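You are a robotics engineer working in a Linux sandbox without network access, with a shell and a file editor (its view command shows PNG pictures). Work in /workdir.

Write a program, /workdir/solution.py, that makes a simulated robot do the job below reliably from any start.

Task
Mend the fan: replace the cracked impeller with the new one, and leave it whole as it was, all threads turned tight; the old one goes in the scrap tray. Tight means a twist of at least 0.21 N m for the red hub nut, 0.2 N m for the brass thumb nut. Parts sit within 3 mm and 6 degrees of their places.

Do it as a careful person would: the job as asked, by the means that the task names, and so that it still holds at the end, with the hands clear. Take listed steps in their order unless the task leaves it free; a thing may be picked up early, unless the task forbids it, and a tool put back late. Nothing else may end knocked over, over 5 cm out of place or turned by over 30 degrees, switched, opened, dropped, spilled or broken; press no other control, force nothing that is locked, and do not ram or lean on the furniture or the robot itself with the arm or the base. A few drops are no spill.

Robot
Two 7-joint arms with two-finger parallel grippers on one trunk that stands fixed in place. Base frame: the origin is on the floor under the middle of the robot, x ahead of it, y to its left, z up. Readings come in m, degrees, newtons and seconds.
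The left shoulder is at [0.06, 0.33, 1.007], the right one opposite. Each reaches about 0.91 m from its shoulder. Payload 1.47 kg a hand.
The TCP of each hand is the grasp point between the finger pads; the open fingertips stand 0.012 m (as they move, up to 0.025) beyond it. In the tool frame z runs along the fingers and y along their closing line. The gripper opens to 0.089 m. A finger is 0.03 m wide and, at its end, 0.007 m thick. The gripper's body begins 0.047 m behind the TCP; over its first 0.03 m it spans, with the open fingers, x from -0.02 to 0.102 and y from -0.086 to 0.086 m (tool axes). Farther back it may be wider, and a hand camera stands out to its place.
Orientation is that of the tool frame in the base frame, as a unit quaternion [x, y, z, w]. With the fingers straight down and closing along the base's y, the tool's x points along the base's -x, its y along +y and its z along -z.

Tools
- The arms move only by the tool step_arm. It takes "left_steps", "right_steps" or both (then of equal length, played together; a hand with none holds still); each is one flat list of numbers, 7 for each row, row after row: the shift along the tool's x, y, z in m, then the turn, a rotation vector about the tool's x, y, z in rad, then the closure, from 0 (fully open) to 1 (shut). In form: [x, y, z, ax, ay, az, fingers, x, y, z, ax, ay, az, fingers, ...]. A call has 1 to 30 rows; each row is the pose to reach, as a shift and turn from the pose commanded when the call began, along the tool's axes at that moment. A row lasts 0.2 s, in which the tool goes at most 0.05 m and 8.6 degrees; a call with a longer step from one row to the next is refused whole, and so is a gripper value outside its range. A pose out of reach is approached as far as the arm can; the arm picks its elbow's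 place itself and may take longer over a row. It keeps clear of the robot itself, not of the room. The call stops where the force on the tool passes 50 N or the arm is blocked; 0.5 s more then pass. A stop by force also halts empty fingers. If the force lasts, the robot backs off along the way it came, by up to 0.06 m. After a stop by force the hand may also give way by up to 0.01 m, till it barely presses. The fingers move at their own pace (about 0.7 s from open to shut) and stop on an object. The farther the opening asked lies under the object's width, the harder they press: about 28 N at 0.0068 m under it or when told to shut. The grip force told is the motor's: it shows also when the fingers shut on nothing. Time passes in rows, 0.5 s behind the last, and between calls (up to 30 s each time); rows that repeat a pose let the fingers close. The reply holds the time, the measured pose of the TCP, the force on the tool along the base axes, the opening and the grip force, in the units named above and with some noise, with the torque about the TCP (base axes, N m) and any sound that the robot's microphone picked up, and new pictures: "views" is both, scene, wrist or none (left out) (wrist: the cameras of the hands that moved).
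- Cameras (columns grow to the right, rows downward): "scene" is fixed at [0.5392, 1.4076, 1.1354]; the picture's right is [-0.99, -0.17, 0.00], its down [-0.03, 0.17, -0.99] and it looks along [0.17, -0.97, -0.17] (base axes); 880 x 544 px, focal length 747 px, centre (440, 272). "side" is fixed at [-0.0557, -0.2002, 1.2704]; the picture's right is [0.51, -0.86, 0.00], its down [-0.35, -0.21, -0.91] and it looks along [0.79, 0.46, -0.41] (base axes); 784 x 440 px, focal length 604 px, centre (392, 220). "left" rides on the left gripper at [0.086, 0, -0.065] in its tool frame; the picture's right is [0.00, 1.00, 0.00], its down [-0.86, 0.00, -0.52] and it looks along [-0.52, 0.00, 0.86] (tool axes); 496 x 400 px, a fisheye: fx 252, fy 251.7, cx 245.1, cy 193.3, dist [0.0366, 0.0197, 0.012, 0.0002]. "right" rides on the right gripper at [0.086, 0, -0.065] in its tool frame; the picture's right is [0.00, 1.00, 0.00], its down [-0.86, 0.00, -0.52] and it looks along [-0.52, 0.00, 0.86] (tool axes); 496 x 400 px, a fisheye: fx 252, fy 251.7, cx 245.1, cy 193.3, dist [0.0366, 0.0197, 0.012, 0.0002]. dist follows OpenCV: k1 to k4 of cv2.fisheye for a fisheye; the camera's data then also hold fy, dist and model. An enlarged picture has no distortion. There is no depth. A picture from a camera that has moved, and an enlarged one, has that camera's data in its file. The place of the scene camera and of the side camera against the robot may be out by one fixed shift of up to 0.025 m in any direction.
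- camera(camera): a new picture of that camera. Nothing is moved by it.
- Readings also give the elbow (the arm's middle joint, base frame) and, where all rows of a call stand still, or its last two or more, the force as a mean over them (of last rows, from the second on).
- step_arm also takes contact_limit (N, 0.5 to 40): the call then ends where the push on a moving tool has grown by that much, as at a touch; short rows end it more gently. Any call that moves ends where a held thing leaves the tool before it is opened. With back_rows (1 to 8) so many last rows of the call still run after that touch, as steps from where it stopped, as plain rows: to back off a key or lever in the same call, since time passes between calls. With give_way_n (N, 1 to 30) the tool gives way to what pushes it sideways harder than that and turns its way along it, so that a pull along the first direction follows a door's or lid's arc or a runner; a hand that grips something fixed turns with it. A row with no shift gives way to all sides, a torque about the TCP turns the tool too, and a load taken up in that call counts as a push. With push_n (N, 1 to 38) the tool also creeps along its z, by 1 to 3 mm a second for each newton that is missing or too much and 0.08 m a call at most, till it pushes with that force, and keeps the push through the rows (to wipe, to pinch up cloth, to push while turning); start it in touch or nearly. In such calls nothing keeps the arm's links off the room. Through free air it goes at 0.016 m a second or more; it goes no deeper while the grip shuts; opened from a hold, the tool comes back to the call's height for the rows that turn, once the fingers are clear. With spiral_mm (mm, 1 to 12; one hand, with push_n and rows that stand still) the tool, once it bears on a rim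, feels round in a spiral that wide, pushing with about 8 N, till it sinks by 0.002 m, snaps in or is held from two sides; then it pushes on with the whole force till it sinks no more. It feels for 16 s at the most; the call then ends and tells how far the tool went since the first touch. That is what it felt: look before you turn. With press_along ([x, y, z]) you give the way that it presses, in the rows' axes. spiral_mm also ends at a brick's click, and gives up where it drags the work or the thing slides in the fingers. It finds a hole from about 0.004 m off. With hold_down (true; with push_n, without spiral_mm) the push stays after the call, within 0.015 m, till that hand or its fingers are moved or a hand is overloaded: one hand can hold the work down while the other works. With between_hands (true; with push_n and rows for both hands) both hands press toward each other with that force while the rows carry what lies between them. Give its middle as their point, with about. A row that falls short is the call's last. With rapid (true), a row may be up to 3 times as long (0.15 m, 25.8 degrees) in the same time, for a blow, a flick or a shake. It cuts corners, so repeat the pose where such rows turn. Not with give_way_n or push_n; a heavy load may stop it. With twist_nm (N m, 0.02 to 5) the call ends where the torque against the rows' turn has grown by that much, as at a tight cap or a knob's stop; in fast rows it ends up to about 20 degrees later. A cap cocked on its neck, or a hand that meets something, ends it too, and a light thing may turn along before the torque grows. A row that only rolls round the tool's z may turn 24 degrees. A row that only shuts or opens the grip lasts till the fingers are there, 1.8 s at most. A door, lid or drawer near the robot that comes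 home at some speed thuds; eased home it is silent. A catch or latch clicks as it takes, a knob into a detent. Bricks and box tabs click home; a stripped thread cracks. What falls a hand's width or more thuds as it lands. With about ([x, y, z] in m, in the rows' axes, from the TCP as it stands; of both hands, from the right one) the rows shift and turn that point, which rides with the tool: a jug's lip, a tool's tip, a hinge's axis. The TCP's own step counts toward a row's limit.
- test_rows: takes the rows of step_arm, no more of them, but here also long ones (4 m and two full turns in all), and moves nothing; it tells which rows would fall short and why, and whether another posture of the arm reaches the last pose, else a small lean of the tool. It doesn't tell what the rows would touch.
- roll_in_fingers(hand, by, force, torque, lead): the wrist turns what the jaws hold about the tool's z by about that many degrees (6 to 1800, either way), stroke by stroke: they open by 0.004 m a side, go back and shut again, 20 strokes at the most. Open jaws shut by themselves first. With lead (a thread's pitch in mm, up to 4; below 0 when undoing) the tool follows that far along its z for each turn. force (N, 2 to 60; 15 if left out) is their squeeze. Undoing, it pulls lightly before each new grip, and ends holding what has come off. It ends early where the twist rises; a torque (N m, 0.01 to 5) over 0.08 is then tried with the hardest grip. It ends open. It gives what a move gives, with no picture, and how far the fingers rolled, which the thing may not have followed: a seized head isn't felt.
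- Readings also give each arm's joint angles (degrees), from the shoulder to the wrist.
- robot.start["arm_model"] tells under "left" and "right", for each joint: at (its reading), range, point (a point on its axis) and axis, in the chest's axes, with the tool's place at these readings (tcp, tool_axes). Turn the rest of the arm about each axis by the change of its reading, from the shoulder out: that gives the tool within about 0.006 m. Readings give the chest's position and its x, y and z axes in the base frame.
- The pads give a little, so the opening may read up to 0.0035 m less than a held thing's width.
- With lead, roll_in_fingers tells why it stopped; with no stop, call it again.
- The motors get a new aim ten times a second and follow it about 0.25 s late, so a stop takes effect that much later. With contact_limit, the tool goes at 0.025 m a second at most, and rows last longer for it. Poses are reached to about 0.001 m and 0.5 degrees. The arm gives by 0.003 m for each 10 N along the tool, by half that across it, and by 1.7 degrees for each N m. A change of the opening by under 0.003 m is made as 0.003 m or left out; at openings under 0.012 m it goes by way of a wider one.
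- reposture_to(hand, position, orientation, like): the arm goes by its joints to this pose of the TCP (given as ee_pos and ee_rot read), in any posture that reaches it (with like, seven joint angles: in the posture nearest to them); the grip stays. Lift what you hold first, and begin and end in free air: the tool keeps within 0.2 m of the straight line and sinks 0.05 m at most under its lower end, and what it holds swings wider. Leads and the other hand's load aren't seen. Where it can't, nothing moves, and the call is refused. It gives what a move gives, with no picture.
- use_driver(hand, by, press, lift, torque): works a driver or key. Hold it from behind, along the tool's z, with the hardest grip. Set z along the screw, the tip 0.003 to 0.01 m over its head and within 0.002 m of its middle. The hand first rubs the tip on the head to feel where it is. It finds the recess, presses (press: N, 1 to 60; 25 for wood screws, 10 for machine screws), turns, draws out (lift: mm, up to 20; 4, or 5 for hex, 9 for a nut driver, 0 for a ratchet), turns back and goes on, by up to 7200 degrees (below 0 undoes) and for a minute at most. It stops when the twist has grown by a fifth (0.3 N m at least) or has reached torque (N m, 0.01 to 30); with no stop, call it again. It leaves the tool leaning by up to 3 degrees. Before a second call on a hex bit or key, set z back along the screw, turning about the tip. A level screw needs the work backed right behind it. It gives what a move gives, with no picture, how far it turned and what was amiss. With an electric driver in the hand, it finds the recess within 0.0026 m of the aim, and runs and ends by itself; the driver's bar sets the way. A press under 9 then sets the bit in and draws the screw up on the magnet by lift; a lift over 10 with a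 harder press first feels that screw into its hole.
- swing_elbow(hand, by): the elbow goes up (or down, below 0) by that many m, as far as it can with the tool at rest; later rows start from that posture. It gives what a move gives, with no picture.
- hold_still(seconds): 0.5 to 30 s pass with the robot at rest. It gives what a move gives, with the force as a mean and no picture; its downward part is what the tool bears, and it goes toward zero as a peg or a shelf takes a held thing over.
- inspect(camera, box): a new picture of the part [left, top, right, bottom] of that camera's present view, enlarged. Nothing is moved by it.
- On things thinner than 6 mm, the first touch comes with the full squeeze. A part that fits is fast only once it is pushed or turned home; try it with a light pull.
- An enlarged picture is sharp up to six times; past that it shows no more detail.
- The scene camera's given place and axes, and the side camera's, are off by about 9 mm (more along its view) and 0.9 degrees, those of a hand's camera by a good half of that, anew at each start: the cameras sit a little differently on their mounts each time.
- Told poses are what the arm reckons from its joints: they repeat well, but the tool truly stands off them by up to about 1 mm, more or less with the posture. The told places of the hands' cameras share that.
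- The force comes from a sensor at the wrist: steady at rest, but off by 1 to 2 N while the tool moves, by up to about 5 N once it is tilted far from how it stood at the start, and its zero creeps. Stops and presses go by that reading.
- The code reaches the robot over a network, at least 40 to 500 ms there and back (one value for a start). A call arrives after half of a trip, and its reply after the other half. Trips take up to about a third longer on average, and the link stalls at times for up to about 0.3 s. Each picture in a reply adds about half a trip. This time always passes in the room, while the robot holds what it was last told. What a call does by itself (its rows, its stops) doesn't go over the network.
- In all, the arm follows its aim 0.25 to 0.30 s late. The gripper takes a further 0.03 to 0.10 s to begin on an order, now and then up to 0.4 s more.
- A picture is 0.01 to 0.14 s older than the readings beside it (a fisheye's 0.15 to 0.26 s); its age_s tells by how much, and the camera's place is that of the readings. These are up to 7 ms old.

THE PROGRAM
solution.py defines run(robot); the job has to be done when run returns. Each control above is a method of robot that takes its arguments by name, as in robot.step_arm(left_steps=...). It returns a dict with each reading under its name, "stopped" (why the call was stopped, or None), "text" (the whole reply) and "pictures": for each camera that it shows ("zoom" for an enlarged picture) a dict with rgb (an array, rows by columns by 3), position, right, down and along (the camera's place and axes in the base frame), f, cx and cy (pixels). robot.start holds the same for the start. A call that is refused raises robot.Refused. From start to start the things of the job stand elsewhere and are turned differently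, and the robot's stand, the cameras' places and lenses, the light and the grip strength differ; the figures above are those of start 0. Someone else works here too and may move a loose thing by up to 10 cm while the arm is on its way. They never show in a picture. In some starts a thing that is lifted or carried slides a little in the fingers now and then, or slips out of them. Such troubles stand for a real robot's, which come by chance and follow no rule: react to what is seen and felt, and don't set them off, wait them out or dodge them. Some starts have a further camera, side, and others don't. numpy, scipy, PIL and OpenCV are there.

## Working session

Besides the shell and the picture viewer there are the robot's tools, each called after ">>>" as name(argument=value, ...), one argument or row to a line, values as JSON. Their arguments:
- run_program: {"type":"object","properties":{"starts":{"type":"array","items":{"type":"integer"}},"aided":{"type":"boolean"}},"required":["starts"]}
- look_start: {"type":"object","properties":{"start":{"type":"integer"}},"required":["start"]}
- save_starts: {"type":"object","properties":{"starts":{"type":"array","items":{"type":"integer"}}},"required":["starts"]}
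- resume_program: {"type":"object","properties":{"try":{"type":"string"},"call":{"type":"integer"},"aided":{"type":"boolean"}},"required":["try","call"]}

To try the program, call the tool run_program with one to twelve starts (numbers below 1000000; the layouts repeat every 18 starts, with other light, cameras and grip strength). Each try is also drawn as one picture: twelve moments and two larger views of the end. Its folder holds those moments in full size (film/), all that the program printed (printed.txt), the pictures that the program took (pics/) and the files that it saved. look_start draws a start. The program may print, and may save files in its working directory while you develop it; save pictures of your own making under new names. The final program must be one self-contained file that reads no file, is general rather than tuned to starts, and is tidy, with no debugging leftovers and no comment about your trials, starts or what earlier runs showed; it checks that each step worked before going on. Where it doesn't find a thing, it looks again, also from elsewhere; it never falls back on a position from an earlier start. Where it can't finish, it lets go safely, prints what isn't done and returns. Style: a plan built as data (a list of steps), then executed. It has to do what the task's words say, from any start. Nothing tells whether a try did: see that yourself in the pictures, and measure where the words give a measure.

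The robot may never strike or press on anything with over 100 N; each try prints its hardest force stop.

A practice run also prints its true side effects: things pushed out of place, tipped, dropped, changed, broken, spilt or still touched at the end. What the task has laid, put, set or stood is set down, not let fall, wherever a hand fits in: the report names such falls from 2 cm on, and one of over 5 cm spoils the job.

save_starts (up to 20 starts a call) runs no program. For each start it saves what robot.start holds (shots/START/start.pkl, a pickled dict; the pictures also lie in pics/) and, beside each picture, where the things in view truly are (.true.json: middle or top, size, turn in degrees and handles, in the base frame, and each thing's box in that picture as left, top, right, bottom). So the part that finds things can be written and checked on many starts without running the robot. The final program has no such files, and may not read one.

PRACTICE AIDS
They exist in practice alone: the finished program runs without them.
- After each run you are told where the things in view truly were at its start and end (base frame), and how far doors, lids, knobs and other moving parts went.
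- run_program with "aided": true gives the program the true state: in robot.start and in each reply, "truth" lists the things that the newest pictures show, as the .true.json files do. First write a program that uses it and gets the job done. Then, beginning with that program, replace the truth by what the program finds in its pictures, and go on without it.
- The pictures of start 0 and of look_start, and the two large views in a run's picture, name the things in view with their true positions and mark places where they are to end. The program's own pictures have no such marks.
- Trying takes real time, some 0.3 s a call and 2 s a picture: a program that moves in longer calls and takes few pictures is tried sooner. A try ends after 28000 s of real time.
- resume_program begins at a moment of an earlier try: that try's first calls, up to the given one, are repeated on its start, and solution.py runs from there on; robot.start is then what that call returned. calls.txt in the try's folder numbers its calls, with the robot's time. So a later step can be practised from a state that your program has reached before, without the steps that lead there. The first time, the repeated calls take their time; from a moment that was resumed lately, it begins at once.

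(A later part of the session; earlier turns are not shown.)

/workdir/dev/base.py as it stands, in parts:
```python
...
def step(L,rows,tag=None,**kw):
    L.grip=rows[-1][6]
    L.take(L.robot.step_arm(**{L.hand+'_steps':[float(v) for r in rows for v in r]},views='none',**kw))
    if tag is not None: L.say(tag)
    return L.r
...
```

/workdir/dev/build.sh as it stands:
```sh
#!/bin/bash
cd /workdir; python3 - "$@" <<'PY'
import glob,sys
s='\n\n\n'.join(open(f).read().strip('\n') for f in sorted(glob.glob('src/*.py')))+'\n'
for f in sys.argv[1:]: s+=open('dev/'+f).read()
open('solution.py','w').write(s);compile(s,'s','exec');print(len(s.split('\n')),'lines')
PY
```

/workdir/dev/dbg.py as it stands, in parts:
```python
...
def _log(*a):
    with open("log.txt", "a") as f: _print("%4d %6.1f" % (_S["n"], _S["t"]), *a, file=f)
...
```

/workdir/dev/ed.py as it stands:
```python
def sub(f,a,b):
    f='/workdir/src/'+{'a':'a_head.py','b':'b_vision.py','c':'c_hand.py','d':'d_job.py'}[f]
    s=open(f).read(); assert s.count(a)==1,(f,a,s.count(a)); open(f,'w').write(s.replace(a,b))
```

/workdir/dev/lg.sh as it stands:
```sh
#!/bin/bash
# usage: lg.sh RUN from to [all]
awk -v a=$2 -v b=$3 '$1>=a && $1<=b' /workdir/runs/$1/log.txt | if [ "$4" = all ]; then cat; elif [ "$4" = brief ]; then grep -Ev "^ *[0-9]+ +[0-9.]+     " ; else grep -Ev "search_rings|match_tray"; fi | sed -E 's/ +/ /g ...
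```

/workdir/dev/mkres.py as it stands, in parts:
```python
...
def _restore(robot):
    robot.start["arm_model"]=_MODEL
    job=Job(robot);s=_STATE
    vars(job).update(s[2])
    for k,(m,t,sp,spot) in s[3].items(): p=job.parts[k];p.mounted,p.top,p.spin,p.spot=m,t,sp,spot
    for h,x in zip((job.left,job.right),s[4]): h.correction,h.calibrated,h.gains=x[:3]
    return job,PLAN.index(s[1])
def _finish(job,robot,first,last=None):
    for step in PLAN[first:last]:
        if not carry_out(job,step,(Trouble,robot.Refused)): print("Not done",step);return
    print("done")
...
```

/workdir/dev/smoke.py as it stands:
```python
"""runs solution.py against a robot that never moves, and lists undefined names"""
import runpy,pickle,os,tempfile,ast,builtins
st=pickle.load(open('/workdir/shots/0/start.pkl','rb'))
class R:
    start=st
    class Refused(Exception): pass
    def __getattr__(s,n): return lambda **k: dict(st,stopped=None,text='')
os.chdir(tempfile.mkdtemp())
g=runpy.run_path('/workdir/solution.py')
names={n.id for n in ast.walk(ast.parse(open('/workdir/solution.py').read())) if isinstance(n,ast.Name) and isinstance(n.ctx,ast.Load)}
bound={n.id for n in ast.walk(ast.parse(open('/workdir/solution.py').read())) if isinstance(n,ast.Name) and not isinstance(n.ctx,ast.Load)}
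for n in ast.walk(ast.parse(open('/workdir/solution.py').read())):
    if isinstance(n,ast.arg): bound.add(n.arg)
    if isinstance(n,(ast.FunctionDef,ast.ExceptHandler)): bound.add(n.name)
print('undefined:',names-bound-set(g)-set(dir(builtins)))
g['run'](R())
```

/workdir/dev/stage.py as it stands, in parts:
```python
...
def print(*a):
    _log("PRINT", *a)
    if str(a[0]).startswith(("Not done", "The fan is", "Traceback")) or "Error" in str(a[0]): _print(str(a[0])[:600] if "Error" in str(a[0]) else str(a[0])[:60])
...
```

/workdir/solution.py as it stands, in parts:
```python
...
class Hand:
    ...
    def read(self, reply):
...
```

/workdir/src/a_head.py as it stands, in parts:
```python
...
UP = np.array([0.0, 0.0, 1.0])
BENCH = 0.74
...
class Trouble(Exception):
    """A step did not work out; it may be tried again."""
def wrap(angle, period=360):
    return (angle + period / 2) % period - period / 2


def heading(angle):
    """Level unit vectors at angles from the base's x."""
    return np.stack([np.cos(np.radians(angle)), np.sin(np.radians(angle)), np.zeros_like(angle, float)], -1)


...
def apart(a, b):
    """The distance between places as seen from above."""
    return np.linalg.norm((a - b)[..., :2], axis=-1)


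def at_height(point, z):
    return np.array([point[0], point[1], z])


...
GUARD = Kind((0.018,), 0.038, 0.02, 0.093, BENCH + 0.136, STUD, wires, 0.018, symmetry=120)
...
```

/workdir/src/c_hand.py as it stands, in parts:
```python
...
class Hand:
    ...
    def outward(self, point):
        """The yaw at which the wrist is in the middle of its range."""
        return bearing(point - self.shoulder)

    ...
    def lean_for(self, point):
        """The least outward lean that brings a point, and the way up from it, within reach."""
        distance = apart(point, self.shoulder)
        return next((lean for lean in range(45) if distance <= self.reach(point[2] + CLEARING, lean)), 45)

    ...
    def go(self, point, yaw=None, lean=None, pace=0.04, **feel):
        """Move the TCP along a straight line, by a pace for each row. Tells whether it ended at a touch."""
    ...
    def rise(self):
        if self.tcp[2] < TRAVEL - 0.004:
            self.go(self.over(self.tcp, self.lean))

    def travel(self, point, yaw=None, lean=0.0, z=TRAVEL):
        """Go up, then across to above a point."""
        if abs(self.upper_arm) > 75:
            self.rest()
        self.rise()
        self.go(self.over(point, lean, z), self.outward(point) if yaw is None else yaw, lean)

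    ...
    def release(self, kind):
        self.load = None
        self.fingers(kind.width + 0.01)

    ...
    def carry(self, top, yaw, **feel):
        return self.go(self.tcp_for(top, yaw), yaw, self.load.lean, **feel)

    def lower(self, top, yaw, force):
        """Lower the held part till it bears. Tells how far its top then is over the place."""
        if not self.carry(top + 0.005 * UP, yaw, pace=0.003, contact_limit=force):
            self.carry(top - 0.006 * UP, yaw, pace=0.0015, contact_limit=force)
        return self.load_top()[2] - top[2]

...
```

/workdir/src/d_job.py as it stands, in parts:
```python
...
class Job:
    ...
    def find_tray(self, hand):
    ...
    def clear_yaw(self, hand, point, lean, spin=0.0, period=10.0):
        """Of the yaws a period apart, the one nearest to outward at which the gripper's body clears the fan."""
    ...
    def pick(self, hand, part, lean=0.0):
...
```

>>> run_program(
  starts=[36,39,41,42,44,45,47,50,51,53,38,49],
  aided=true,
)

```text
start 36: the program ran to its end; ended at 1458 s after 893 calls; force stops 0; side effects: none; picture: runs/029_start36/film.png
truly, at the start (base frame, m): fan motor middle [0.667, 0.301, 0.806], turned -47.0 degrees; new impeller middle [0.599, 0.026, 0.754], turned -100.0 degrees; fan guard middle [0.673, 0.307, 0.866], turned -47.0 degrees; red hub nut middle [0.667, 0.301, 0.835], turned -47.0 degrees; brass thumb nut middle [0.729, 0.358, 0.867], turned -47.0 degrees; brass thumb nut middle [0.587, 0.326, 0.867], turned -47.0 degrees; brass thumb nut middle [0.685, 0.219, 0.867], turned -47.0 degrees; cracked impeller middle [0.667, 0.301, 0.814], turned -47.0 degrees; scrap top [0.786, -0.045, 0.744], turned -90.0 degrees
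truly, at the end (base frame, m): fan motor middle [0.667, 0.301, 0.806], turned -47.0 degrees; new impeller middle [0.667, 0.301, 0.814], turned -49.0 degrees; fan guard middle [0.673, 0.307, 0.866], turned -47.0 degrees; red hub nut middle [0.667, 0.301, 0.835], turned -112.0 degrees; brass thumb nut middle [0.728, 0.358, 0.867], turned -111.0 degrees; brass thumb nut middle [0.576, 0.301, 0.753], turned 3.0 degrees; brass thumb nut middle [0.565, -0.094, 0.747], turned -135.0 degrees; cracked impeller middle [0.79, -0.046, 0.758], turned -77.0 degrees; scrap top [0.786, -0.045, 0.744], turned -90.0 degrees; yellow lead middle [0.632, -0.439, 0.743]
Not done: put on second thumb nut; tighten second thumb nut;

start 39: the program ran to its end; ended at 1197 s after 533 calls; force stops 0; side effects: none; picture: runs/029_start39/film.png
truly, at the start (base frame, m): fan motor middle [0.593, 0.296, 0.806], turned -32.0 degrees; new impeller middle [0.49, 0.002, 0.754], turned 26.0 degrees; fan guard middle [0.597, 0.303, 0.866], turned -32.0 degrees; red hub nut middle [0.593, 0.296, 0.835], turned -32.0 degrees; brass thumb nut middle [0.637, 0.367, 0.867], turned -32.0 degrees; brass thumb nut middle [0.509, 0.298, 0.867], turned -32.0 degrees; brass thumb nut middle [0.633, 0.222, 0.867], turned -32.0 degrees; cracked impeller middle [0.592, 0.296, 0.814], turned -32.0 degrees; scrap top [0.716, -0.043, 0.744], turned 131.0 degrees
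truly, at the end (base frame, m): fan motor middle [0.592, 0.296, 0.806], turned -31.0 degrees; new impeller middle [0.592, 0.296, 0.814], turned 40.0 degrees; fan guard middle [0.596, 0.304, 0.866], turned -31.0 degrees; red hub nut middle [0.592, 0.296, 0.835], turned -99.0 degrees; brass thumb nut middle [0.635, 0.368, 0.867], turned -94.0 degrees; brass thumb nut middle [0.508, 0.298, 0.867], turned -95.0 degrees; brass thumb nut middle [0.632, 0.222, 0.867], turned -114.0 degrees; cracked impeller middle [0.719, -0.042, 0.758], turned -61.0 degrees; scrap top [0.716, -0.043, 0.744], turned 131.0 degrees; yellow lead middle [0.532, -0.54, 0.743]; yellow plug middle [0.66, -0.51, 0.748], turned -90.0 degrees; yellow plug middle [0.66, -0.57, 0.748], turned -90.0 degrees
The fan is mended.

start 41: the program ran to its end; ended at 1130 s after 652 calls; force stops 0; side effects: none; picture: runs/029_start41/film.png
truly, at the start (base frame, m): fan motor middle [0.515, 0.201, 0.806], turned -67.0 degrees; new impeller middle [0.369, -0.061, 0.754], turned 108.0 degrees; fan guard middle [0.524, 0.204, 0.866], turned -67.0 degrees; red hub nut middle [0.515, 0.201, 0.835], turned -67.0 degrees; brass thumb nut middle [0.593, 0.233, 0.867], turned -67.0 degrees; brass thumb nut middle [0.449, 0.252, 0.867], turned -67.0 degrees; brass thumb nut middle [0.505, 0.118, 0.867], turned -67.0 degrees; cracked impeller middle [0.515, 0.201, 0.814], turned -67.0 degrees; scrap top [0.586, -0.145, 0.744], turned -90.0 degrees; scrap tray middle [0.586, -0.145, 0.755], turned -90.0 degrees
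truly, at the end (base frame, m): fan motor middle [0.515, 0.201, 0.806], turned -67.0 degrees; new impeller middle [0.516, 0.201, 0.814], turned 149.0 degrees; fan guard middle [0.524, 0.205, 0.866], turned -67.0 degrees; red hub nut middle [0.515, 0.201, 0.835], turned -108.0 degrees; brass thumb nut middle [0.593, 0.234, 0.867], turned 136.0 degrees; brass thumb nut middle [0.448, 0.252, 0.867], turned -132.0 degrees; brass thumb nut middle [0.505, 0.118, 0.867], turned -122.0 degrees; cracked impeller middle [0.59, -0.146, 0.758], turned -87.0 degrees; scrap top [0.586, -0.145, 0.744], turned -90.0 degrees; yellow plug middle [0.56, -0.51, 0.748], turned -90.0 degrees; yellow lead middle [0.432, -0.54, 0.743]; yellow plug middle [0.56, -0.57, 0.748], turned -90.0 degrees
The fan is mended.

start 42: the program ran to its end; ended at 1176 s after 583 calls; force stops 0; side effects: none; picture: runs/029_start42/film.png
truly, at the start (base frame, m): fan motor middle [0.59, 0.348, 0.806], turned -107.0 degrees; new impeller middle [0.452, 0.12, 0.754], turned 164.0 degrees; fan guard middle [0.599, 0.345, 0.866], turned -107.0 degrees; red hub nut middle [0.59, 0.348, 0.835], turned -107.0 degrees; brass thumb nut middle [0.67, 0.323, 0.867], turned -107.0 degrees; brass thumb nut middle [0.572, 0.43, 0.867], turned -107.0 degrees; brass thumb nut middle [0.528, 0.291, 0.867], turned -107.0 degrees; cracked impeller middle [0.59, 0.348, 0.814], turned -107.0 degrees; scrap top [0.636, -0.095, 0.744], turned -90.0 degrees; scrap tray middle [0.636, -0.095, 0.755], turned -90.0 degrees
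truly, at the end (base frame, m): fan motor middle [0.59, 0.348, 0.806], turned -107.0 degrees; new impeller middle [0.59, 0.347, 0.814], turned -179.0 degrees; fan guard middle [0.599, 0.345, 0.866], turned -107.0 degrees; red hub nut middle [0.59, 0.348, 0.835], turned 177.0 degrees; brass thumb nut middle [0.67, 0.323, 0.867], turned -166.0 degrees; brass thumb nut middle [0.571, 0.43, 0.867], turned -164.0 degrees; brass thumb nut middle [0.528, 0.291, 0.867], turned -158.0 degrees; cracked impeller middle [0.64, -0.096, 0.758], turned -147.0 degrees; scrap top [0.636, -0.095, 0.744], turned -90.0 degrees; yellow lead middle [0.482, -0.49, 0.743]; yellow plug middle [0.61, -0.52, 0.748], turned -90.0 degrees; yellow plug middle [0.61, -0.46, 0.748], turned -90.0 degrees
The fan is mended.

start 44: the program ran to its end; ended at 1012 s after 531 calls; force stops 0; side effects: none; picture: runs/029_start44/film.png
truly, at the start (base frame, m): fan motor middle [0.48, 0.031, 0.806], turned -109.0 degrees; new impeller middle [0.356, -0.231, 0.754], turned -58.0 degrees; fan guard middle [0.488, 0.029, 0.866], turned -109.0 degrees; red hub nut middle [0.48, 0.031, 0.835], turned -109.0 degrees; brass thumb nut middle [0.56, 0.004, 0.867], turned -109.0 degrees; brass thumb nut middle [0.464, 0.114, 0.867], turned -109.0 degrees; brass thumb nut middle [0.417, -0.024, 0.867], turned -109.0 degrees; cracked impeller middle [0.48, 0.032, 0.814], turned -109.0 degrees; scrap top [0.586, -0.195, 0.744], turned -90.0 degrees; scrap tray middle [0.586, -0.195, 0.755], turned -90.0 degrees
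truly, at the end (base frame, m): fan motor middle [0.48, 0.032, 0.806], turned -109.0 degrees; new impeller middle [0.479, 0.032, 0.814], turned -37.0 degrees; fan guard middle [0.489, 0.028, 0.866], turned -109.0 degrees; red hub nut middle [0.48, 0.032, 0.835], turned 166.0 degrees; brass thumb nut middle [0.56, 0.005, 0.867], turned -169.0 degrees; brass thumb nut middle [0.464, 0.114, 0.867], turned -175.0 degrees; brass thumb nut middle [0.417, -0.024, 0.867], turned -166.0 degrees; cracked impeller middle [0.589, -0.197, 0.758], turned -109.0 degrees; scrap top [0.586, -0.195, 0.744], turned -90.0 degrees; yellow plug middle [0.56, -0.56, 0.748], turned -90.0 degrees; yellow lead middle [0.432, -0.59, 0.743]; yellow plug middle [0.56, -0.62, 0.748], turned -90.0 degrees
The fan is mended.

start 45: the program ran to its end; ended at 1208 s after 612 calls; force stops 0; side effects: none; picture: runs/029_start45/film.png
truly, at the start (base frame, m): fan motor middle [0.559, 0.204, 0.806], turned -41.0 degrees; new impeller middle [0.484, -0.096, 0.754], turned -25.0 degrees; fan guard middle [0.565, 0.211, 0.866], turned -41.0 degrees; red hub nut middle [0.559, 0.204, 0.835], turned -41.0 degrees; brass thumb nut middle [0.615, 0.267, 0.867], turned -41.0 degrees; brass thumb nut middle [0.477, 0.22, 0.867], turned -41.0 degrees; brass thumb nut middle [0.587, 0.125, 0.867], turned -41.0 degrees; cracked impeller middle [0.559, 0.204, 0.814], turned -41.0 degrees; scrap top [0.686, -0.145, 0.744], turned -90.0 degrees; scrap tray middle [0.686, -0.145, 0.755], turned -90.0 degrees
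truly, at the end (base frame, m): fan motor middle [0.559, 0.204, 0.806], turned -41.0 degrees; new impeller middle [0.559, 0.204, 0.814], turned 26.0 degrees; fan guard middle [0.565, 0.21, 0.866], turned -41.0 degrees; red hub nut middle [0.559, 0.204, 0.835], turned -110.0 degrees; brass thumb nut middle [0.614, 0.267, 0.867], turned -100.0 degrees; brass thumb nut middle [0.476, 0.22, 0.867], turned -103.0 degrees; brass thumb nut middle [0.586, 0.125, 0.867], turned -104.0 degrees; cracked impeller middle [0.688, -0.146, 0.758], turned -71.0 degrees; scrap top [0.686, -0.145, 0.744], turned -90.0 degrees; yellow lead middle [0.532, -0.54, 0.743]; yellow plug middle [0.66, -0.51, 0.748], turned -90.0 degrees; yellow plug middle [0.66, -0.57, 0.748], turned -90.0 degrees
The fan is mended.

start 47: the program ran to its end; ended at 978 s after 513 calls; force stops 0; side effects: none; picture: runs/029_start47/film.png
truly, at the start (base frame, m): fan motor middle [0.615, 0.264, 0.806], turned -64.0 degrees; new impeller middle [0.447, 0.028, 0.754], turned -121.0 degrees; fan guard middle [0.623, 0.267, 0.866], turned -64.0 degrees; red hub nut middle [0.615, 0.264, 0.835], turned -64.0 degrees; brass thumb nut middle [0.691, 0.301, 0.867], turned -64.0 degrees; brass thumb nut middle [0.545, 0.31, 0.867], turned -64.0 degrees; brass thumb nut middle [0.61, 0.18, 0.867], turned -64.0 degrees; cracked impeller middle [0.615, 0.264, 0.814], turned -64.0 degrees; scrap top [0.647, -0.054, 0.744], turned -86.0 degrees; scrap tray middle [0.647, -0.054, 0.755], turned -86.0 degrees
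truly, at the end (base frame, m): fan motor middle [0.615, 0.264, 0.806], turned -63.0 degrees; new impeller middle [0.615, 0.265, 0.814], turned -60.0 degrees; fan guard middle [0.623, 0.268, 0.866], turned -63.0 degrees; red hub nut middle [0.615, 0.264, 0.835], turned -104.0 degrees; brass thumb nut middle [0.69, 0.302, 0.867], turned -113.0 degrees; brass thumb nut middle [0.545, 0.311, 0.867], turned -117.0 degrees; brass thumb nut middle [0.61, 0.18, 0.867], turned -125.0 degrees; cracked impeller middle [0.649, -0.053, 0.758], turned -83.0 degrees; scrap top [0.647, -0.054, 0.744], turned -86.0 degrees; yellow lead middle [0.482, -0.54, 0.743]; yellow plug middle [0.61, -0.51, 0.748], turned -90.0 degrees; yellow plug middle [0.61, -0.57, 0.748], turned -90.0 degrees
The fan is mended.

start 50: the program ran to its end; ended at 725 s after 403 calls; force stops 0; side effects: cf old impeller was dropped, not set down; picture: runs/029_start50/film.png
truly, at the start (base frame, m): fan motor middle [0.615, 0.126, 0.806], turned -138.0 degrees; new impeller middle [0.507, -0.1, 0.754], turned -2.0 degrees; fan guard middle [0.621, 0.119, 0.866], turned -138.0 degrees; red hub nut middle [0.615, 0.126, 0.835], turned -138.0 degrees; brass thumb nut middle [0.672, 0.063, 0.867], turned -138.0 degrees; brass thumb nut middle [0.641, 0.206, 0.867], turned -138.0 degrees; brass thumb nut middle [0.533, 0.108, 0.867], turned -138.0 degrees; cracked impeller middle [0.616, 0.126, 0.814], turned -138.0 degrees; scrap top [0.461, -0.296, 0.744], turned -16.0 degrees; scrap tray middle [0.461, -0.296, 0.755], turned -16.0 degrees
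truly, at the end (base frame, m): fan motor middle [0.615, 0.126, 0.806], turned -138.0 degrees; new impeller middle [0.51, -0.094, 0.754], turned 0.0 degrees; fan guard middle [0.48, 0.337, 0.75], turned -150.0 degrees; red hub nut middle [0.636, -0.07, 0.747], turned -26.0 degrees; brass thumb nut middle [0.631, 0.325, 0.747], turned -151.0 degrees; brass thumb nut middle [0.626, 0.399, 0.747], turned -163.0 degrees; brass thumb nut middle [0.445, 0.024, 0.747], turned 132.0 degrees; cracked impeller middle [0.577, -0.113, 0.757], turned -96.0 degrees; scrap top [0.461, -0.296, 0.744], turned -16.0 degrees; yellow lead middle [0.482, -0.64, 0.743]; yellow plug middle [0.61, -0.61, 0.748], turned -90.0 degrees; scrap tray middle [0.461, -0.296, 0.755], turned -16.0 degrees; yellow plug middle [0.61, -0.67, 0.748], turned -90.0 degrees
Not done: scrap cracked impeller; put on new impeller; put o

start 51: the program ran to its end; ended at 880 s after 439 calls; force stops 0; side effects: none; picture: runs/029_start51/film.png
truly, at the start (base frame, m): fan motor middle [0.626, 0.197, 0.806], turned -133.0 degrees; new impeller middle [0.478, -0.053, 0.754], turned 39.0 degrees; fan guard middle [0.632, 0.191, 0.866], turned -133.0 degrees; red hub nut middle [0.626, 0.197, 0.835], turned -133.0 degrees; brass thumb nut middle [0.687, 0.139, 0.867], turned -133.0 degrees; brass thumb nut middle [0.645, 0.278, 0.867], turned -133.0 degrees; brass thumb nut middle [0.545, 0.172, 0.867], turned -133.0 degrees; cracked impeller middle [0.626, 0.197, 0.814], turned -133.0 degrees; scrap top [0.686, -0.095, 0.744], turned -90.0 degrees
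truly, at the end (base frame, m): fan motor middle [0.625, 0.197, 0.806], turned -133.0 degrees; new impeller middle [0.624, 0.197, 0.814], turned 36.0 degrees; fan guard middle [0.582, 0.463, 0.75], turned -130.0 degrees; red hub nut middle [0.509, -0.181, 0.747], turned 11.0 degrees; brass thumb nut middle [0.49, 0.339, 0.747], turned -116.0 degrees; brass thumb nut middle [0.475, 0.075, 0.747], turned 81.0 degrees; brass thumb nut middle [0.461, 0.289, 0.747], turned -60.0 degrees; cracked impeller middle [0.688, -0.095, 0.758], turned -153.0 degrees; scrap top [0.686, -0.095, 0.744], turned -90.0 degrees; yellow lead middle [0.532, -0.49, 0.743]; yellow plug middle [0.66, -0.52, 0.748], turned -90.0 degrees; yellow plug middle [0.66, -0.46, 0.748], turned -90.0 degrees
Not done: put on new impeller; put on hub nut; tighten hub n

start 53: the program ran to its end; ended at 1130 s after 584 calls; force stops 0; side effects: none; picture: runs/029_start53/film.png
truly, at the start (base frame, m): fan motor middle [0.62, 0.321, 0.806], turned -86.0 degrees; new impeller middle [0.449, 0.057, 0.754], turned -158.0 degrees; fan guard middle [0.629, 0.321, 0.866], turned -86.0 degrees; red hub nut middle [0.62, 0.321, 0.835], turned -86.0 degrees; brass thumb nut middle [0.704, 0.326, 0.867], turned -86.0 degrees; brass thumb nut middle [0.574, 0.391, 0.867], turned -86.0 degrees; brass thumb nut middle [0.583, 0.245, 0.867], turned -86.0 degrees; cracked impeller middle [0.62, 0.321, 0.814], turned -86.0 degrees; scrap top [0.636, -0.045, 0.744], turned -90.0 degrees; scrap tray middle [0.636, -0.045, 0.755], turned -90.0 degrees
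truly, at the end (base frame, m): fan motor middle [0.62, 0.321, 0.806], turned -86.0 degrees; new impeller middle [0.621, 0.321, 0.814], turned -159.0 degrees; fan guard middle [0.629, 0.322, 0.866], turned -86.0 degrees; red hub nut middle [0.62, 0.321, 0.835], turned 175.0 degrees; brass thumb nut middle [0.704, 0.326, 0.867], turned -36.0 degrees; brass thumb nut middle [0.573, 0.391, 0.867], turned -118.0 degrees; brass thumb nut middle [0.583, 0.246, 0.867], turned -155.0 degrees; cracked impeller middle [0.639, -0.042, 0.758], turned -116.0 degrees; scrap top [0.636, -0.045, 0.744], turned -90.0 degrees; yellow lead middle [0.482, -0.44, 0.743]; yellow plug middle [0.61, -0.47, 0.748], turned -90.0 degrees; yellow plug middle [0.61, -0.41, 0.748], turned -90.0 degrees
The fan is mended.

start 38: the program ran to its end; ended at 824 s after 364 calls; force stops 0; side effects: none; picture: runs/029_start38/film.png
truly, at the start (base frame, m): fan motor middle [0.63, 0.061, 0.806], turned -137.0 degrees; new impeller middle [0.492, -0.209, 0.754], turned -5.0 degrees; fan guard middle [0.636, 0.054, 0.866], turned -137.0 degrees; red hub nut middle [0.63, 0.061, 0.835], turned -137.0 degrees; brass thumb nut middle [0.688, -0.001, 0.867], turned -137.0 degrees; brass thumb nut middle [0.655, 0.141, 0.867], turned -137.0 degrees; brass thumb nut middle [0.548, 0.042, 0.867], turned -137.0 degrees; cracked impeller middle [0.63, 0.061, 0.814], turned -137.0 degrees; scrap top [0.686, -0.245, 0.744], turned -90.0 degrees; scrap tray middle [0.686, -0.245, 0.755], turned -90.0 degrees
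truly, at the end (base frame, m): 
Not done: put on new impeller; put on hub nut; tighten hub n

start 49: the program ran to its end; ended at 1413 s after 716 calls; force stops 0; side effects: none; picture: runs/029_start49/film.png
truly, at the start (base frame, m): fan motor middle [0.656, 0.119, 0.806], turned -65.0 degrees; new impeller middle [0.462, -0.16, 0.754], turned 65.0 degrees; fan guard middle [0.664, 0.123, 0.866], turned -65.0 degrees; red hub nut middle [0.656, 0.119, 0.835], turned -65.0 degrees; brass thumb nut middle [0.732, 0.155, 0.867], turned -65.0 degrees; brass thumb nut middle [0.587, 0.167, 0.867], turned -65.0 degrees; brass thumb nut middle [0.649, 0.035, 0.867], turned -65.0 degrees; cracked impeller middle [0.656, 0.119, 0.814], turned -65.0 degrees; scrap top [0.686, -0.245, 0.744], turned -90.0 degrees; scrap tray middle [0.686, -0.245, 0.755], turned -90.0 degrees
truly, at the end (base frame, m): fan motor middle [0.657, 0.117, 0.806], turned -62.0 degrees; new impeller middle [0.656, 0.117, 0.814], turned 81.0 degrees; fan guard middle [0.665, 0.121, 0.866], turned -62.0 degrees; red hub nut middle [0.657, 0.117, 0.835], turned -110.0 degrees; brass thumb nut middle [0.731, 0.157, 0.867], turned -117.0 degrees; brass thumb nut middle [0.586, 0.162, 0.867], turned -110.0 degrees; brass thumb nut middle [0.654, 0.034, 0.867], turned 42.0 degrees; cracked impeller middle [0.689, -0.243, 0.758], turned -65.0 degrees; scrap top [0.686, -0.245, 0.744], turned -90.0 degrees; yellow lead middle [0.532, -0.64, 0.743]; yellow plug middle [0.66, -0.61, 0.748], turned -90.0 degrees
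The fan is mended.
```

```bash
cd /workdir; cat > dev/drops.py <<'EOF'
import sys,glob,re,numpy as np
for d in sorted(glob.glob(f'/workdir/runs/{sys.argv[1]}_start*')):
    out=[];last=None;step=''
    for l in open(d+'/log.txt'):
        w=l.split()
        if 'STEP' in l: step=l.split("'")[1]
        if 'STAGED' in l:
            m=re.search(r'STAGED (.*) from \[(.*?)\] fan (\[.*?\]) (.*)',l);p=np.array(m[2].split(),float);fan=eval(m[3]);T=eval(m[4])
            t=min(T,key=lambda t:np.hypot(*(p[:2]-t[0]))) if T else None
            r=lambda q:'%.3f'%np.hypot(*(np.array(q[:2])-fan)) if fan else '?'
            out.append('\n  %s %s %s r%s z%.3f -> '%(w[0],step,m[1][:7],r(p),p[2])+('r%s z%s tilt%s moved %.3f'%(r(t[0]),t[1],t[2],np.hypot(*(p[:2]-t[0]))) if t else 'unseen'));last=None
            staged=True
        elif 'TROUBLE' in l or 'REFUSED' in l:
            s=' '.join(w[3:])[:60]
            if 'slipped' in s and out and last is None: last=s;continue
            if s!=last: out.append(' | %s %s'%(w[0],s))
            last=s
    print(d[-11:],''.join(out)[:1500])
EOF
python3 dev/drops.py 029
```

```text
029_start36 
  121 set_aside second  r0.157 z0.929 -> r0.170 z[0.74, 0.755] tilt0 moved 0.014
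  388 put_on guard r0.001 z0.876 -> r0.008 z[0.856, 0.876] tilt0 moved 0.008
  457 put_on second  r0.083 z0.928 -> r0.091 z[0.746, 0.761] tilt0 moved 0.027 | 514 the second thumb nut is not to be found
029_start38 
  321 put_on new imp r? z0.928 -> unseen | 345 the fingers met something at the new impeller
029_start39 
029_start41 
  171 set_aside guard r0.000 z0.894 -> r0.009 z[0.856, 0.876] tilt0 moved 0.009 | 296 the hub nut is no longer where it was
  328 put_on hub nut r0.000 z0.849 -> r0.000 z[0.835, 0.85] tilt0 moved 0.000
  379 put_on guard r0.255 z0.807 -> r0.263 z[0.74, 0.76] tilt0 moved 0.009
  414 put_on guard r0.000 z0.881 -> r0.010 z[0.856, 0.876] tilt0 moved 0.010 | 417 the guard does not go on
  473 put_on first t r0.193 z0.928 -> r0.223 z[0.74, 0.755] tilt180 moved 0.032
029_start42 
  120 set_aside second  r0.199 z0.795 -> r0.191 z[0.74, 0.755] tilt0 moved 0.008
  400 put_on first t r0.084 z0.886 -> r0.084 z[0.866, 0.881] tilt0 moved 0.000 | 403 the first thumb nut does not go on
029_start44 
  175 set_aside guard r0.280 z0.800 -> r0.285 z[0.74, 0.76] tilt0 moved 0.009
029_start45 
  159 set_aside third t r0.193 z0.784 -> r0.190 z[0.74, 0.755] tilt0 moved 0.010
  181 set_aside third t r0.190 z0.792 -> r0.191 z[0.74, 0.755] tilt0 moved 0.002
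  314 put_on new imp r0.001 z0.877 -> r0.000 z[0.8, 0.828] tilt0 moved 0.001 | 357 the hub nut is no longer where it was
  445 put_on guard r0.000 z0.872 -> r0.009 z[0.856, 0.876] tilt0 moved 0.009
029_start47 
029_start49  | 164 the third thumb nut slipped out of the fingers
  311 scrap cracked r0.208 z0.810 -> r0.210 z[0.74, 0.768] tilt0 moved 0.002
  343 scrap cracked r0.367 z0.801 -> r0.369 z[0.744, 0.772] tilt0 moved 0.003
  486 put_on guard r0.002 z0.873 -> r0.009 z[0.856, 0.876] tilt0 moved 0.007
  609 put_on third t r0.194 z0.928 -> r0.179 z[0.739, 0.766] tilt90 moved 0.034
029_start50 
  170 set_aside guard r0.000 z0.903 -> r0.009 z[0.856, 0.876] tilt0 moved 0.009
  227 unscrew hub nut r0.001 z0.884 -> r0.000 z[0.835, 0.85] tilt0 moved 0.001
  288 scrap cracked r0.403 z1.047 -> r0.242 z[0.727, 0.787] tilt169 moved 0.195 | 322 the cracked impeller is not to be found | 386 the cracked impeller is no longer where it was
029_start51 
  118 set_aside second  r0.194 z0.795 -> r0.150 z[0.74, 0.755] tilt180 moved 0.117
  238 unscrew hub nut r0.001 z0.892 -> r0.000 z[0.835, 0.85] tilt0 moved 0.001
  371 put_on new imp r0.001 z0.879 -> r0.001 z[0.8, 0.828] tilt0 moved 0.001
  395 put_on new imp r0.001 z0.876 -> r0.000 z[0.8, 0.828] tilt0 moved 0.001
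  428 put_on new imp r0.002 z0.842 -> r0.000 z[0.8, 0.828] tilt0 moved 0.002
029_start53 
  117 set_aside second  r0.201 z0.927 -> r0.199 z[0.74, 0.755] tilt180 moved 0.065 | 307 the hub nut is no longer where it was
  409 put_on first t r? z0.928 -> unseen
```

```bash
cd /workdir; W=170 dev/lg.sh 029_start38 316 364 | grep -v "fit_rings\| r [0-9]" | head -40; grep -E "inspect|camera" runs/029_start38/calls.txt | awk '$1>318{printf "%s:%s ",$1,$NF}'; echo; grep -E "inspect|camera" runs/029_start36/calls.txt | awk '$1>455 && $1<490{printf "%s:%s ",$1,$NF}'
```

```text
 316 752.6 l 9 [0.5194 0.1122 0.9405] yaw -25.3 lean 0.1 J 21.6 3.3 w 0.0327 F [0.1, -0.9, 0.7] Tz -0.01 
 317 752.6 sight_mark ((0.003,), 0.842) [0.597 0.0755 0.828 ] -> [0.5972 0.0754 0.842 ]
 318 755.2 l 4 [0.5979 0.0753 0.9395] yaw -25.4 lean -0.0 J 20.3 5.7 w 0.042 F [-0.3, -0.6, 1.2] Tz 0.0 
 319 757.8 l 6 [0.5977 0.0755 0.9397] yaw -25.4 lean -0.0 J 20.4 5.7 w 0.0 F [-0.4, -0.6, 1.1] Tz -0.01 
 321 757.8 STAGED new impeller from [0.598 0.075 0.928] fan [] []
 322 760.5 l 1 [0.5977 0.0755 0.9397] yaw -25.4 lean -0.0 J 20.4 5.7 w 0.0 F [-0.3, -0.6, 1.2] Tz 0.0 
 322 760.5 TROUBLE the new impeller slipped out of the fingers
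 322 760.5 PRINT put on new impeller: the new impeller slipped out of the fingers
 324 763.4 l 1 [0.5977 0.0755 0.9397] yaw -25.4 lean -0.0 J 20.4 5.7 w 0.0099 F [-0.4, -0.6, 1.2] Tz -0.01 
 326 766.1 l 2 [0.5972 0.0746 0.9401] yaw -25.4 lean -0.1 J 20.2 6.1 w 0.0459 F [0.0, -0.4, 1.2] Tz -0.01 
 327 766.1 examine new impeller False guess [0.597 0.0755 0.828 ] -> [0.5976 0.0754 0.9277] spin 2.2 | new impeller [0.429, 0.174] top 0.771 yaw 156.0 tilt 178
 328 768.4 l 2 [0.5976 0.0757 0.94 ] yaw -25.4 lean -0.1 J 20.2 6.0 w 0.0459 F [-0.1, -0.5, 1.0] Tz -0.02 
 330 768.4 examine new impeller False guess [0.5976 0.0754 0.768 ] -> [0.5976 0.0754 0.768 ] spin 2.2 | brass thumb nut [0.555, -0.109] top 0.755 yaw 139.0 tilt 0
 331 771.8 l 5 [0.5149 0.1147 1.0599] yaw -25.3 lean 25.4 J 19.9 -5.8 w 0.0459 F [0.8, -0.4, 1.6] Tz -0.01 
 333 774.9 l 6 [0.4223 0.1805 0.9396] yaw -22.6 lean 0.1 J 18.9 -4.5 w 0.0459 F [0.1, -0.7, 1.2] Tz -0.01 
 336 774.9 examine new impeller True guess [0.4216 0.1794 0.768 ] -> [0.4238 0.1756 0.7654] spin 7.9 | new impeller [0.429, 0.174] top 0.771 yaw 156.0 tilt 178
 337 778.6 l 2 [0.4238 0.1748 0.9401] yaw -23.1 lean 0.1 J 19.3 -4.1 w 0.0459 F [-0.5, -0.7, 0.8] Tz 0.0 
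 340 778.6 examine new impeller True guess [0.4238 0.1756 0.7654] -> [0.4238 0.1753 0.7654] spin 7.8 | new impeller [0.429, 0.174] top 0.771 yaw 156.0 tilt 178
 341 784.6 l 13 [0.4238 0.1753 0.9402] yaw 59.8 lean 0.1 J 27.6 77.0 w 0.0459 F [-0.4, -0.8, 1.2] Tz -0.01 
 342 786.8 l 5 [0.4236 0.1749 0.8077] yaw 59.9 lean 0.1 J 29.4 85.1 w 0.0459 F [-0.2, -1.0, 1.3] Tz 0.0 
 343 786.8 examine new impeller True guess [0.4238 0.1753 0.7654] -> [0.4241 0.1747 0.7674] spin 7.8 | new impeller [0.429, 0.174] top 0.771 yaw 156.0 tilt 178
 344 789.0 l 2 [0.4242 0.1748 0.7969] yaw 59.9 lean 0.1 J 29.0 86.5 w 0.0459 F [-0.6, -0.7, 1.1] Tz -0.02 
 345 790.9 l 7 [0.4245 0.1745 0.7915] yaw 59.9 lean 0.1 J 28.6 87.4 w 0.0459 F [-0.3, -0.5, 1.8] Tz 0.01 {'cl': 5} stopped in row 5 : TOUCH
 345 790.9 TROUBLE the fingers met something at the new impeller
 345 790.9 PRINT put on new impeller: the fingers met something at the new impeller
 347 793.7 l 1 [0.425 0.1753 0.7916] yaw 59.9 lean 0.2 J 28.6 87.2 w 0.0561 F [-0.3, -0.8, 1.3] Tz -0.01 
 348 795.7 l 5 [0.4247 0.1748 0.9398] yaw 59.9 lean 0.1 J 27.2 77.1 w 0.0561 F [-0.5, -0.9, 1.0] Tz -0.01 
 350 800.8 l 13 [0.4244 0.1751 0.9398] yaw -23.0 lean -0.1 J 17.8 -3.9 w 0.0459 F [-0.4, -0.5, 1.4] Tz -0.01 
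 353 800.8 examine new impeller True guess [0.4241 0.1747 0.7674] -> [0.4257 0.1747 0.7674] spin 7.7 | new impeller [0.426, 0.175] top 0.768 yaw 158.0 tilt 180
 354 806.5 l 13 [0.4253 0.1749 0.9399] yaw 60.0 lean 0.1 J 26.1 77.5 w 0.0459 F [-0.1, -0.6, 1.1] Tz -0.01 
 355 808.5 l 5 [0.426 0.1741 0.8095] yaw 59.9 lean 0.1 J 27.7 85.0 w 0.0459 F [-0.3, -0.5, 1.2] Tz 0.0 
 356 808.5 examine new impeller True guess [0.4257 0.1747 0.7674] -> [0.425 0.1745 0.7674] spin 7.7 | new impeller [0.426, 0.175] top 0.768 yaw 158.0 tilt 180
 357 810.6 l 2 [0.4255 0.1742 0.7971] yaw 59.9 lean 0.1 J 27.3 86.4 w 0.0459 F [-0.2, -0.9, 1.2] Tz 0.0 
 358 812.5 l 7 [0.4257 0.1744 0.7916] yaw 59.9 lean 0.1 J 26.9 87.1 w 0.0459 F [-0.3, -0.6, 1.9] Tz 0.0 {'cl': 5} stopped in row 5 : TOUCH
 358 812.5 TROUBLE the fingers met something at the new impeller
 358 812.5 PRINT put on new impeller: the fingers met something at the new impeller
 360 815.5 l 1 [0.4246 0.1745 0.7914] yaw 59.9 lean 0.1 J 27.0 87.0 w 0.0561 F [-0.1, -0.5, 1.6] Tz 0.0 
 361 817.5 l 5 [0.4245 0.1745 0.9401] yaw 59.9 lean 0.1 J 25.7 77.5 w 0.0561 F [0.1, -0.6, 1.0] Tz -0.01 
 364 823.7 l 11 [0.4803 0.4899 1.1204] yaw 21.1 lean 0.2 J -5.3 0.5 w 0.0561 F [-0.6, -0.7, 1.5] Tz -0.01 
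 364 823.7 PRINT Not done: put on new impeller; put on hub nut; tighten hub nut; put on guard; put on first thumb nut; tighten first thumb nut; put on second thumb nut; t
320:camera 321:camera 327:inspect 329:inspect 330:inspect 332:camera 334:inspect 335:inspect 336:camera 338:inspect 339:inspect 340:camera 343:inspect 351:inspect 352:inspect 353:camera 356:inspect 
456:camera 457:camera 463:inspect 464:inspect 466:inspect 468:camera 470:inspect 472:inspect 474:inspect 476:inspect 478:inspect 480:inspect 482:camera 484:inspect 486:inspect 488:inspect 
```

```bash
cd /workdir; for d in runs/026_start* runs/029_start*; do python3 - $d <<'EOF'
import sys,re
d=sys.argv[1];step='';out=[];w=0;mx=0;j3=0
for l in open(d+'/log.txt'):
    if 'STEP' in l: step=l.split("'")[1]
    m=re.search(r' l \d+ \[.*J (\S+) \S+ w (\S+) F \[(.*?)\]',l)
    if m:
        w=float(m[2]);j3=max(j3,abs(float(m[1])))
        f=sum(float(x)**2 for x in m[3].split(','))**.5
        if step not in('draw_fan_near','push_fan_back') and f>mx: mx=f;at=l.split()[0]+step
    if 'reposture' in l: out.append('%s/%s/w%.3f'%(step[:6],l.split()[3][0],w))
print(d[5:],'J3max %.0f'%j3,'F %.0f'%mx,at,*out)
EOF
done
```

```text
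026_start10 J3max 125 F 10 306put_on survey/l/w0.089 look_c/l/w0.046 put_on/l/w0.037
026_start15 J3max 109 F 5 408tighten survey/l/w0.089 unscre/l/w0.038 withdr/l/w0.036
026_start18 J3max 109 F 5 378tighten survey/l/w0.089 unscre/l/w0.038
026_start19 J3max 83 F 6 406tighten survey/l/w0.089
026_start20 J3max 82 F 6 527tighten survey/r/w0.000 survey/l/w0.089
026_start26 J3max 150 F 4 514tighten survey/r/w0.000 survey/l/w0.089 look_c/l/w0.046 scrap/l/w0.046
026_start27 J3max 78 F 5 433tighten survey/l/w0.089 unscre/l/w0.037
026_start30 J3max 58 F 4 551tighten survey/r/w0.000 scrap/l/w0.044
026_start31 J3max 85 F 4 359tighten survey/r/w0.000 survey/l/w0.089 scrap/l/w0.044
026_start34 J3max 133 F 11 304put_on survey/r/w0.000 survey/l/w0.089 unscre/l/w0.038 put_on/l/w0.038
026_start46 J3max 104 F 5 336tighten tune_c/l/w0.050
026_start7 J3max 85 F 5 439tighten survey/l/w0.089
029_start36 J3max 138 F 4 225unscrew survey/l/w0.089 set_as/l/w0.037
029_start38 J3max 87 F 6 155unscrew survey/r/w0.000 survey/l/w0.089
029_start39 J3max 99 F 6 381tighten tune_c/l/w0.050
029_start41 J3max 104 F 4 621tighten tune_c/l/w0.050
029_start42 J3max 110 F 4 444tighten survey/l/w0.089 look_c/l/w0.046
029_start44 J3max 123 F 5 503tighten survey/r/w0.000 survey/l/w0.089 look_c/l/w0.046
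029_start45 J3max 126 F 6 443put_on survey/l/w0.089 look_c/l/w0.046
029_start47 J3max 89 F 4 296tighten survey/l/w0.089
029_start49 J3max 69 F 6 541tighten survey/r/w0.000
029_start50 J3max 110 F 4 212unscrew survey/l/w0.089 set_as/l/w0.050
029_start51 J3max 111 F 5 68unscrew survey/l/w0.089 unscre/l/w0.038
029_start53 J3max 108 F 4 212unscrew tune_c/l/w0.050
```

```bash
cd /workdir; W=150 dev/lg.sh 026_start34 298 308 | grep -v "fit_"; cd dev; python3 - <<'EOF'
from ed import sub
sub('d','''        self.pick(hand, part, hand.lean_for(self.tray))
        self.find_tray(hand)
        if not self.set_down''','''        self.find_tray(hand)
        self.pick(hand, part, hand.lean_for(self.tray))
        if not self.set_down''')
sub('c','''        if abs(self.upper_arm) > 75:''','''        if abs(self.upper_arm) > (90 if self.load else 65):''')
sub('d','ATTEMPTS = 5','ATTEMPTS = 6')
EOF
```

```text
 298 591.5 l 4 [0.611 0.0756 0.9404] yaw -25.0 lean -0.4 J -24.2 -7.6 w 0.0333 F [0.0, -0.3, -0.6] Tz 0.0 
 299 591.5 check_load True [-0. 0. 0.0116] lean -0.4 spin 60.0 [0.6109 0.0757 0.9288] | new impeller [0.611, 0.075] top 0.929 yaw 24.0 tilt 0
 300 593.5 l 6 [0.6108 0.074 0.9395] yaw -59.7 lean -0.4 J -17.6 -40.1 w 0.0333 F [-0.1, -0.2, -0.5] Tz 0.01 
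 301 594.8 l 3 [0.6103 0.0738 0.8894] yaw -60.3 lean -0.4 J -16.5 -41.0 w 0.0333 F [0.1, -0.3, -0.6] Tz 0.0 
 302 595.8 l 2 [0.6114 0.0748 0.8864] yaw -60.8 lean 0.1 J -16.3 -41.8 w 0.0333 F [0.1, -0.3, -0.4] Tz 0.0 
 303 597.4 l 15 [0.6107 0.0745 0.8784] yaw -60.7 lean -0.1 J -16.0 -41.6 w 0.0333 F [-0.3, -0.2, -1.1] Tz -0.01 {'cl': 5} stopped in row 5 : TOUCH
 303 597.4 lower 0.0388
 304 617.0 l 3 [0.608 0.0796 0.8382] yaw -60.3 lean 0.3 J -13.6 -41.6 w 0.0327 F [-3.7, -8.2, 5.6] Tz -0.05 {'push_n': 8, 'spiral_mm': 3} ['the left t
 304 617.0 feel_in -0.0014
 305 618.5 l 1 [0.608 0.0794 0.8382] yaw -60.3 lean 0.3 J -13.6 -41.6 w 0.0439 F [0.0, -0.2, -0.2] Tz 0.01 
 306 620.1 l 4 [0.6106 0.0875 0.9351] yaw -59.3 lean -0.1 J -14.2 -39.9 w 0.0439 F [0.2, -0.4, -0.1] Tz 0.01 
 307 621.1 l 2 [0.6082 0.0796 0.9402] yaw -60.4 lean 0.0 J -13.8 -40.0 w 0.0439 F [0.0, -0.4, -0.1] Tz 0.0 
 308 622.9 l 6 [0.6107 0.0748 0.9389] yaw -24.7 lean -0.1 J -18.5 -5.6 w 0.0472 F [0.1, -0.4, -0.1] Tz 0.02 
```

```bash
cd /workdir; dev/build.sh; python3 dev/smoke.py | tail -2 | cut -c1-150; awk 'length>120{print FILENAME": "FNR}' solution.py; python3 - <<'EOF'
import ast,re
s=open('/workdir/solution.py').read();t=ast.parse(s)
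names=set()
for n in ast.walk(t):
    if isinstance(n,(ast.FunctionDef,ast.ClassDef)): names.add(n.name)
    if isinstance(n,ast.Name) and isinstance(n.ctx,ast.Store): names.add(n.id)
    if isinstance(n,ast.Attribute) and isinstance(n.ctx,ast.Store): names.add(n.attr)
    if isinstance(n,ast.alias): names.add(n.asname or n.name)
print('used once:',[n for n in names if len(re.findall(r'\b'+n+r'\b',s))<2])
for f in ast.walk(t):
    if isinstance(f,ast.FunctionDef):
        st={n.id for n in ast.walk(f) if isinstance(n,ast.Name) and isinstance(n.ctx,ast.Store)}|{a.arg for a in f.args.args}
        ld={n.id for n in ast.walk(f) if isinstance(n,ast.Name) and isinstance(n.ctx,ast.Load)}
        if st-ld-{'_','self'}: print(f.name,st-ld-{'_','self'})
EOF
```

```text
1234 lines
letting go: the right arm does not reach [ 0.48 -0.49  1.12]
Not done: survey; tune camera; look closer; draw fan near; make room; unscrew first thumb nut; set aside first thumb nut; unscrew second thumb nut; se
used once: []
disc {'angle'}
wires {'angle'}
```

```bash
cd /workdir/dev; python3 - <<'EOF'
from ed import sub
sub('a','''    fallen: bool = False                # it has slipped out of the fingers and has not been seen since
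''','''    fallen: bool = False                # it has slipped out of the fingers and has not been seen since
    blocked: tuple = ()                 # yaws at which the fingers met something beside it
''')
sub('d','''    def clear_yaw(self, hand, point, lean, spin=0.0, period=10.0):
        """Of the yaws a period apart, the one nearest to outward at which the gripper's body clears the fan."""
''','''    def clear_yaw(self, hand, point, lean, spin=0.0, period=10.0, blocked=()):
        """Of the yaws a period apart, the one nearest to outward that clears the fan and is not known as blocked."""
''')
sub('d','''            return abs(yaw - outward) + 10000 * max(0.015 - gap, 0)
''','''            alike = sum(abs(wrap(yaw - other, 180)) < 45 for other in blocked)
            return abs(yaw - outward) + 10000 * max(0.015 - gap, 0) + 150 * alike
''')
sub('d','''        yaw = self.clear_yaw(hand, part.top, lean, *((part.spin + 60, 120) if part.kind is GUARD else ()))
''','''        spin, period = (part.spin + 60, 120.0) if part.kind is GUARD else (0.0, 10.0)
        yaw = self.clear_yaw(hand, part.top, lean, spin, period, part.blocked)
''')
sub('d','''        if hand.go(part.top + above, pace=0.003, contact_limit=5):
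            raise Trouble(f"the fingers met something at the {part.name}")
''','''        if hand.go(part.top + above, pace=0.003, contact_limit=5):
            part.blocked += (yaw,)
            raise Trouble(f"the fingers met something at the {part.name}")
        part.blocked = ()
''')
sub('d','''            guesses = [top for _, top, _ in matches if all(apart(top, other) > kind.radius for other in others)]
''','''            guesses = [top for _, top, _ in matches
                       if top[0] < last[0] + 0.12 and all(apart(top, other) > kind.radius for other in others)]
''')
sub('d','''(Trouble, robot.Refused)
''','''(Trouble, robot.Refused, ValueError)      # the last from a fit that breaks down
''')
EOF
grep -n "STEP ('put_on', 'guard')\|STEP ('put_on', 'second" ../runs/029_start47/log.txt
cat > x6.py <<'EOF'
def _main(robot):
    job,k=_restore(robot); hand=job.left
    a,b=job.nuts[1],job.nuts[2]
    _log("nuts",a.top,b.top)
    job.pick(hand,b)
    y=job.clear_yaw(hand,a.top,0.0)
    place=at_height(a.top+0.027*heading(y+90),BENCH+0.015)
    yaw=y+90 if wrap(y-hand.outward(place))<0 else y-90
    hand.travel(place,yaw,0.0);hand.carry(place+0.04*UP,yaw);hand.lower(place,yaw,3);hand.release(b.kind);hand.rise();b.top=place
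    _finish(job,robot,k,k+1)
EOF
python3 mkres.py 029_start47 $(grep "STEP ('put_on', 'second" ../runs/029_start47/log.txt | awk '{print $1}') x6.py
```

```text
458: 315  627.3 STEP ('put_on', 'guard')
582: 397  765.0 STEP ('put_on', 'second thumb nut')
1333 lines
state at 397 ('put_on', 'second thumb nut')
```

>>> resume_program(
  try="029_start47",
  call=397,
  aided=true,
)

```text
start 47: the program ran to its end; ended at 876 s after 92 calls; force stops 0; side effects: none; picture: runs/030_start47/film.png
truly, at the start (base frame, m): fan motor middle [0.615, 0.264, 0.806], turned -64.0 degrees; new impeller middle [0.447, 0.028, 0.754], turned -121.0 degrees; fan guard middle [0.623, 0.267, 0.866], turned -64.0 degrees; red hub nut middle [0.615, 0.264, 0.835], turned -64.0 degrees; brass thumb nut middle [0.691, 0.301, 0.867], turned -64.0 degrees; brass thumb nut middle [0.545, 0.31, 0.867], turned -64.0 degrees; brass thumb nut middle [0.61, 0.18, 0.867], turned -64.0 degrees; cracked impeller middle [0.615, 0.264, 0.814], turned -64.0 degrees; scrap top [0.647, -0.054, 0.744], turned -86.0 degrees; scrap tray middle [0.647, -0.054, 0.755], turned -86.0 degrees
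truly, at the end (base frame, m): fan motor middle [0.615, 0.264, 0.806], turned -64.0 degrees; new impeller middle [0.615, 0.265, 0.814], turned -60.0 degrees; fan guard middle [0.623, 0.268, 0.866], turned -63.0 degrees; red hub nut middle [0.615, 0.264, 0.835], turned -104.0 degrees; brass thumb nut middle [0.69, 0.302, 0.867], turned -113.0 degrees; brass thumb nut middle [0.55, 0.084, 0.747], turned 163.0 degrees; brass thumb nut middle [0.579, 0.087, 0.747], turned -89.0 degrees; cracked impeller middle [0.649, -0.053, 0.758], turned -83.0 degrees; scrap top [0.647, -0.054, 0.744], turned -86.0 degrees; scrap tray middle [0.647, -0.054, 0.755], turned -86.0 degrees; leaflet middle [0.896, 0.115, 0.873], turned -97.0 degrees; yellow lead middle [0.482, -0.54, 0.743]; yellow plug middle [0.61, -0.51, 0.748], turned -90.0 degrees; yellow plug middle [0.61, -0.57, 0.748], turned -90.0 degrees
put on second thumb nut: the fingers met something at the second thumb nut
put on second thumb nut: the fingers met something at the second thumb nut
put on second thumb nut: the fingers met something at the second thumb nut
put on second thumb nut: the fingers met something at the second thumb nut
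put on second thumb nut: the fingers met something at the second thumb nut
put on second thumb nut: the fingers met something at the second thumb nut
Not done ('put_on', 'second thumb nut')
```

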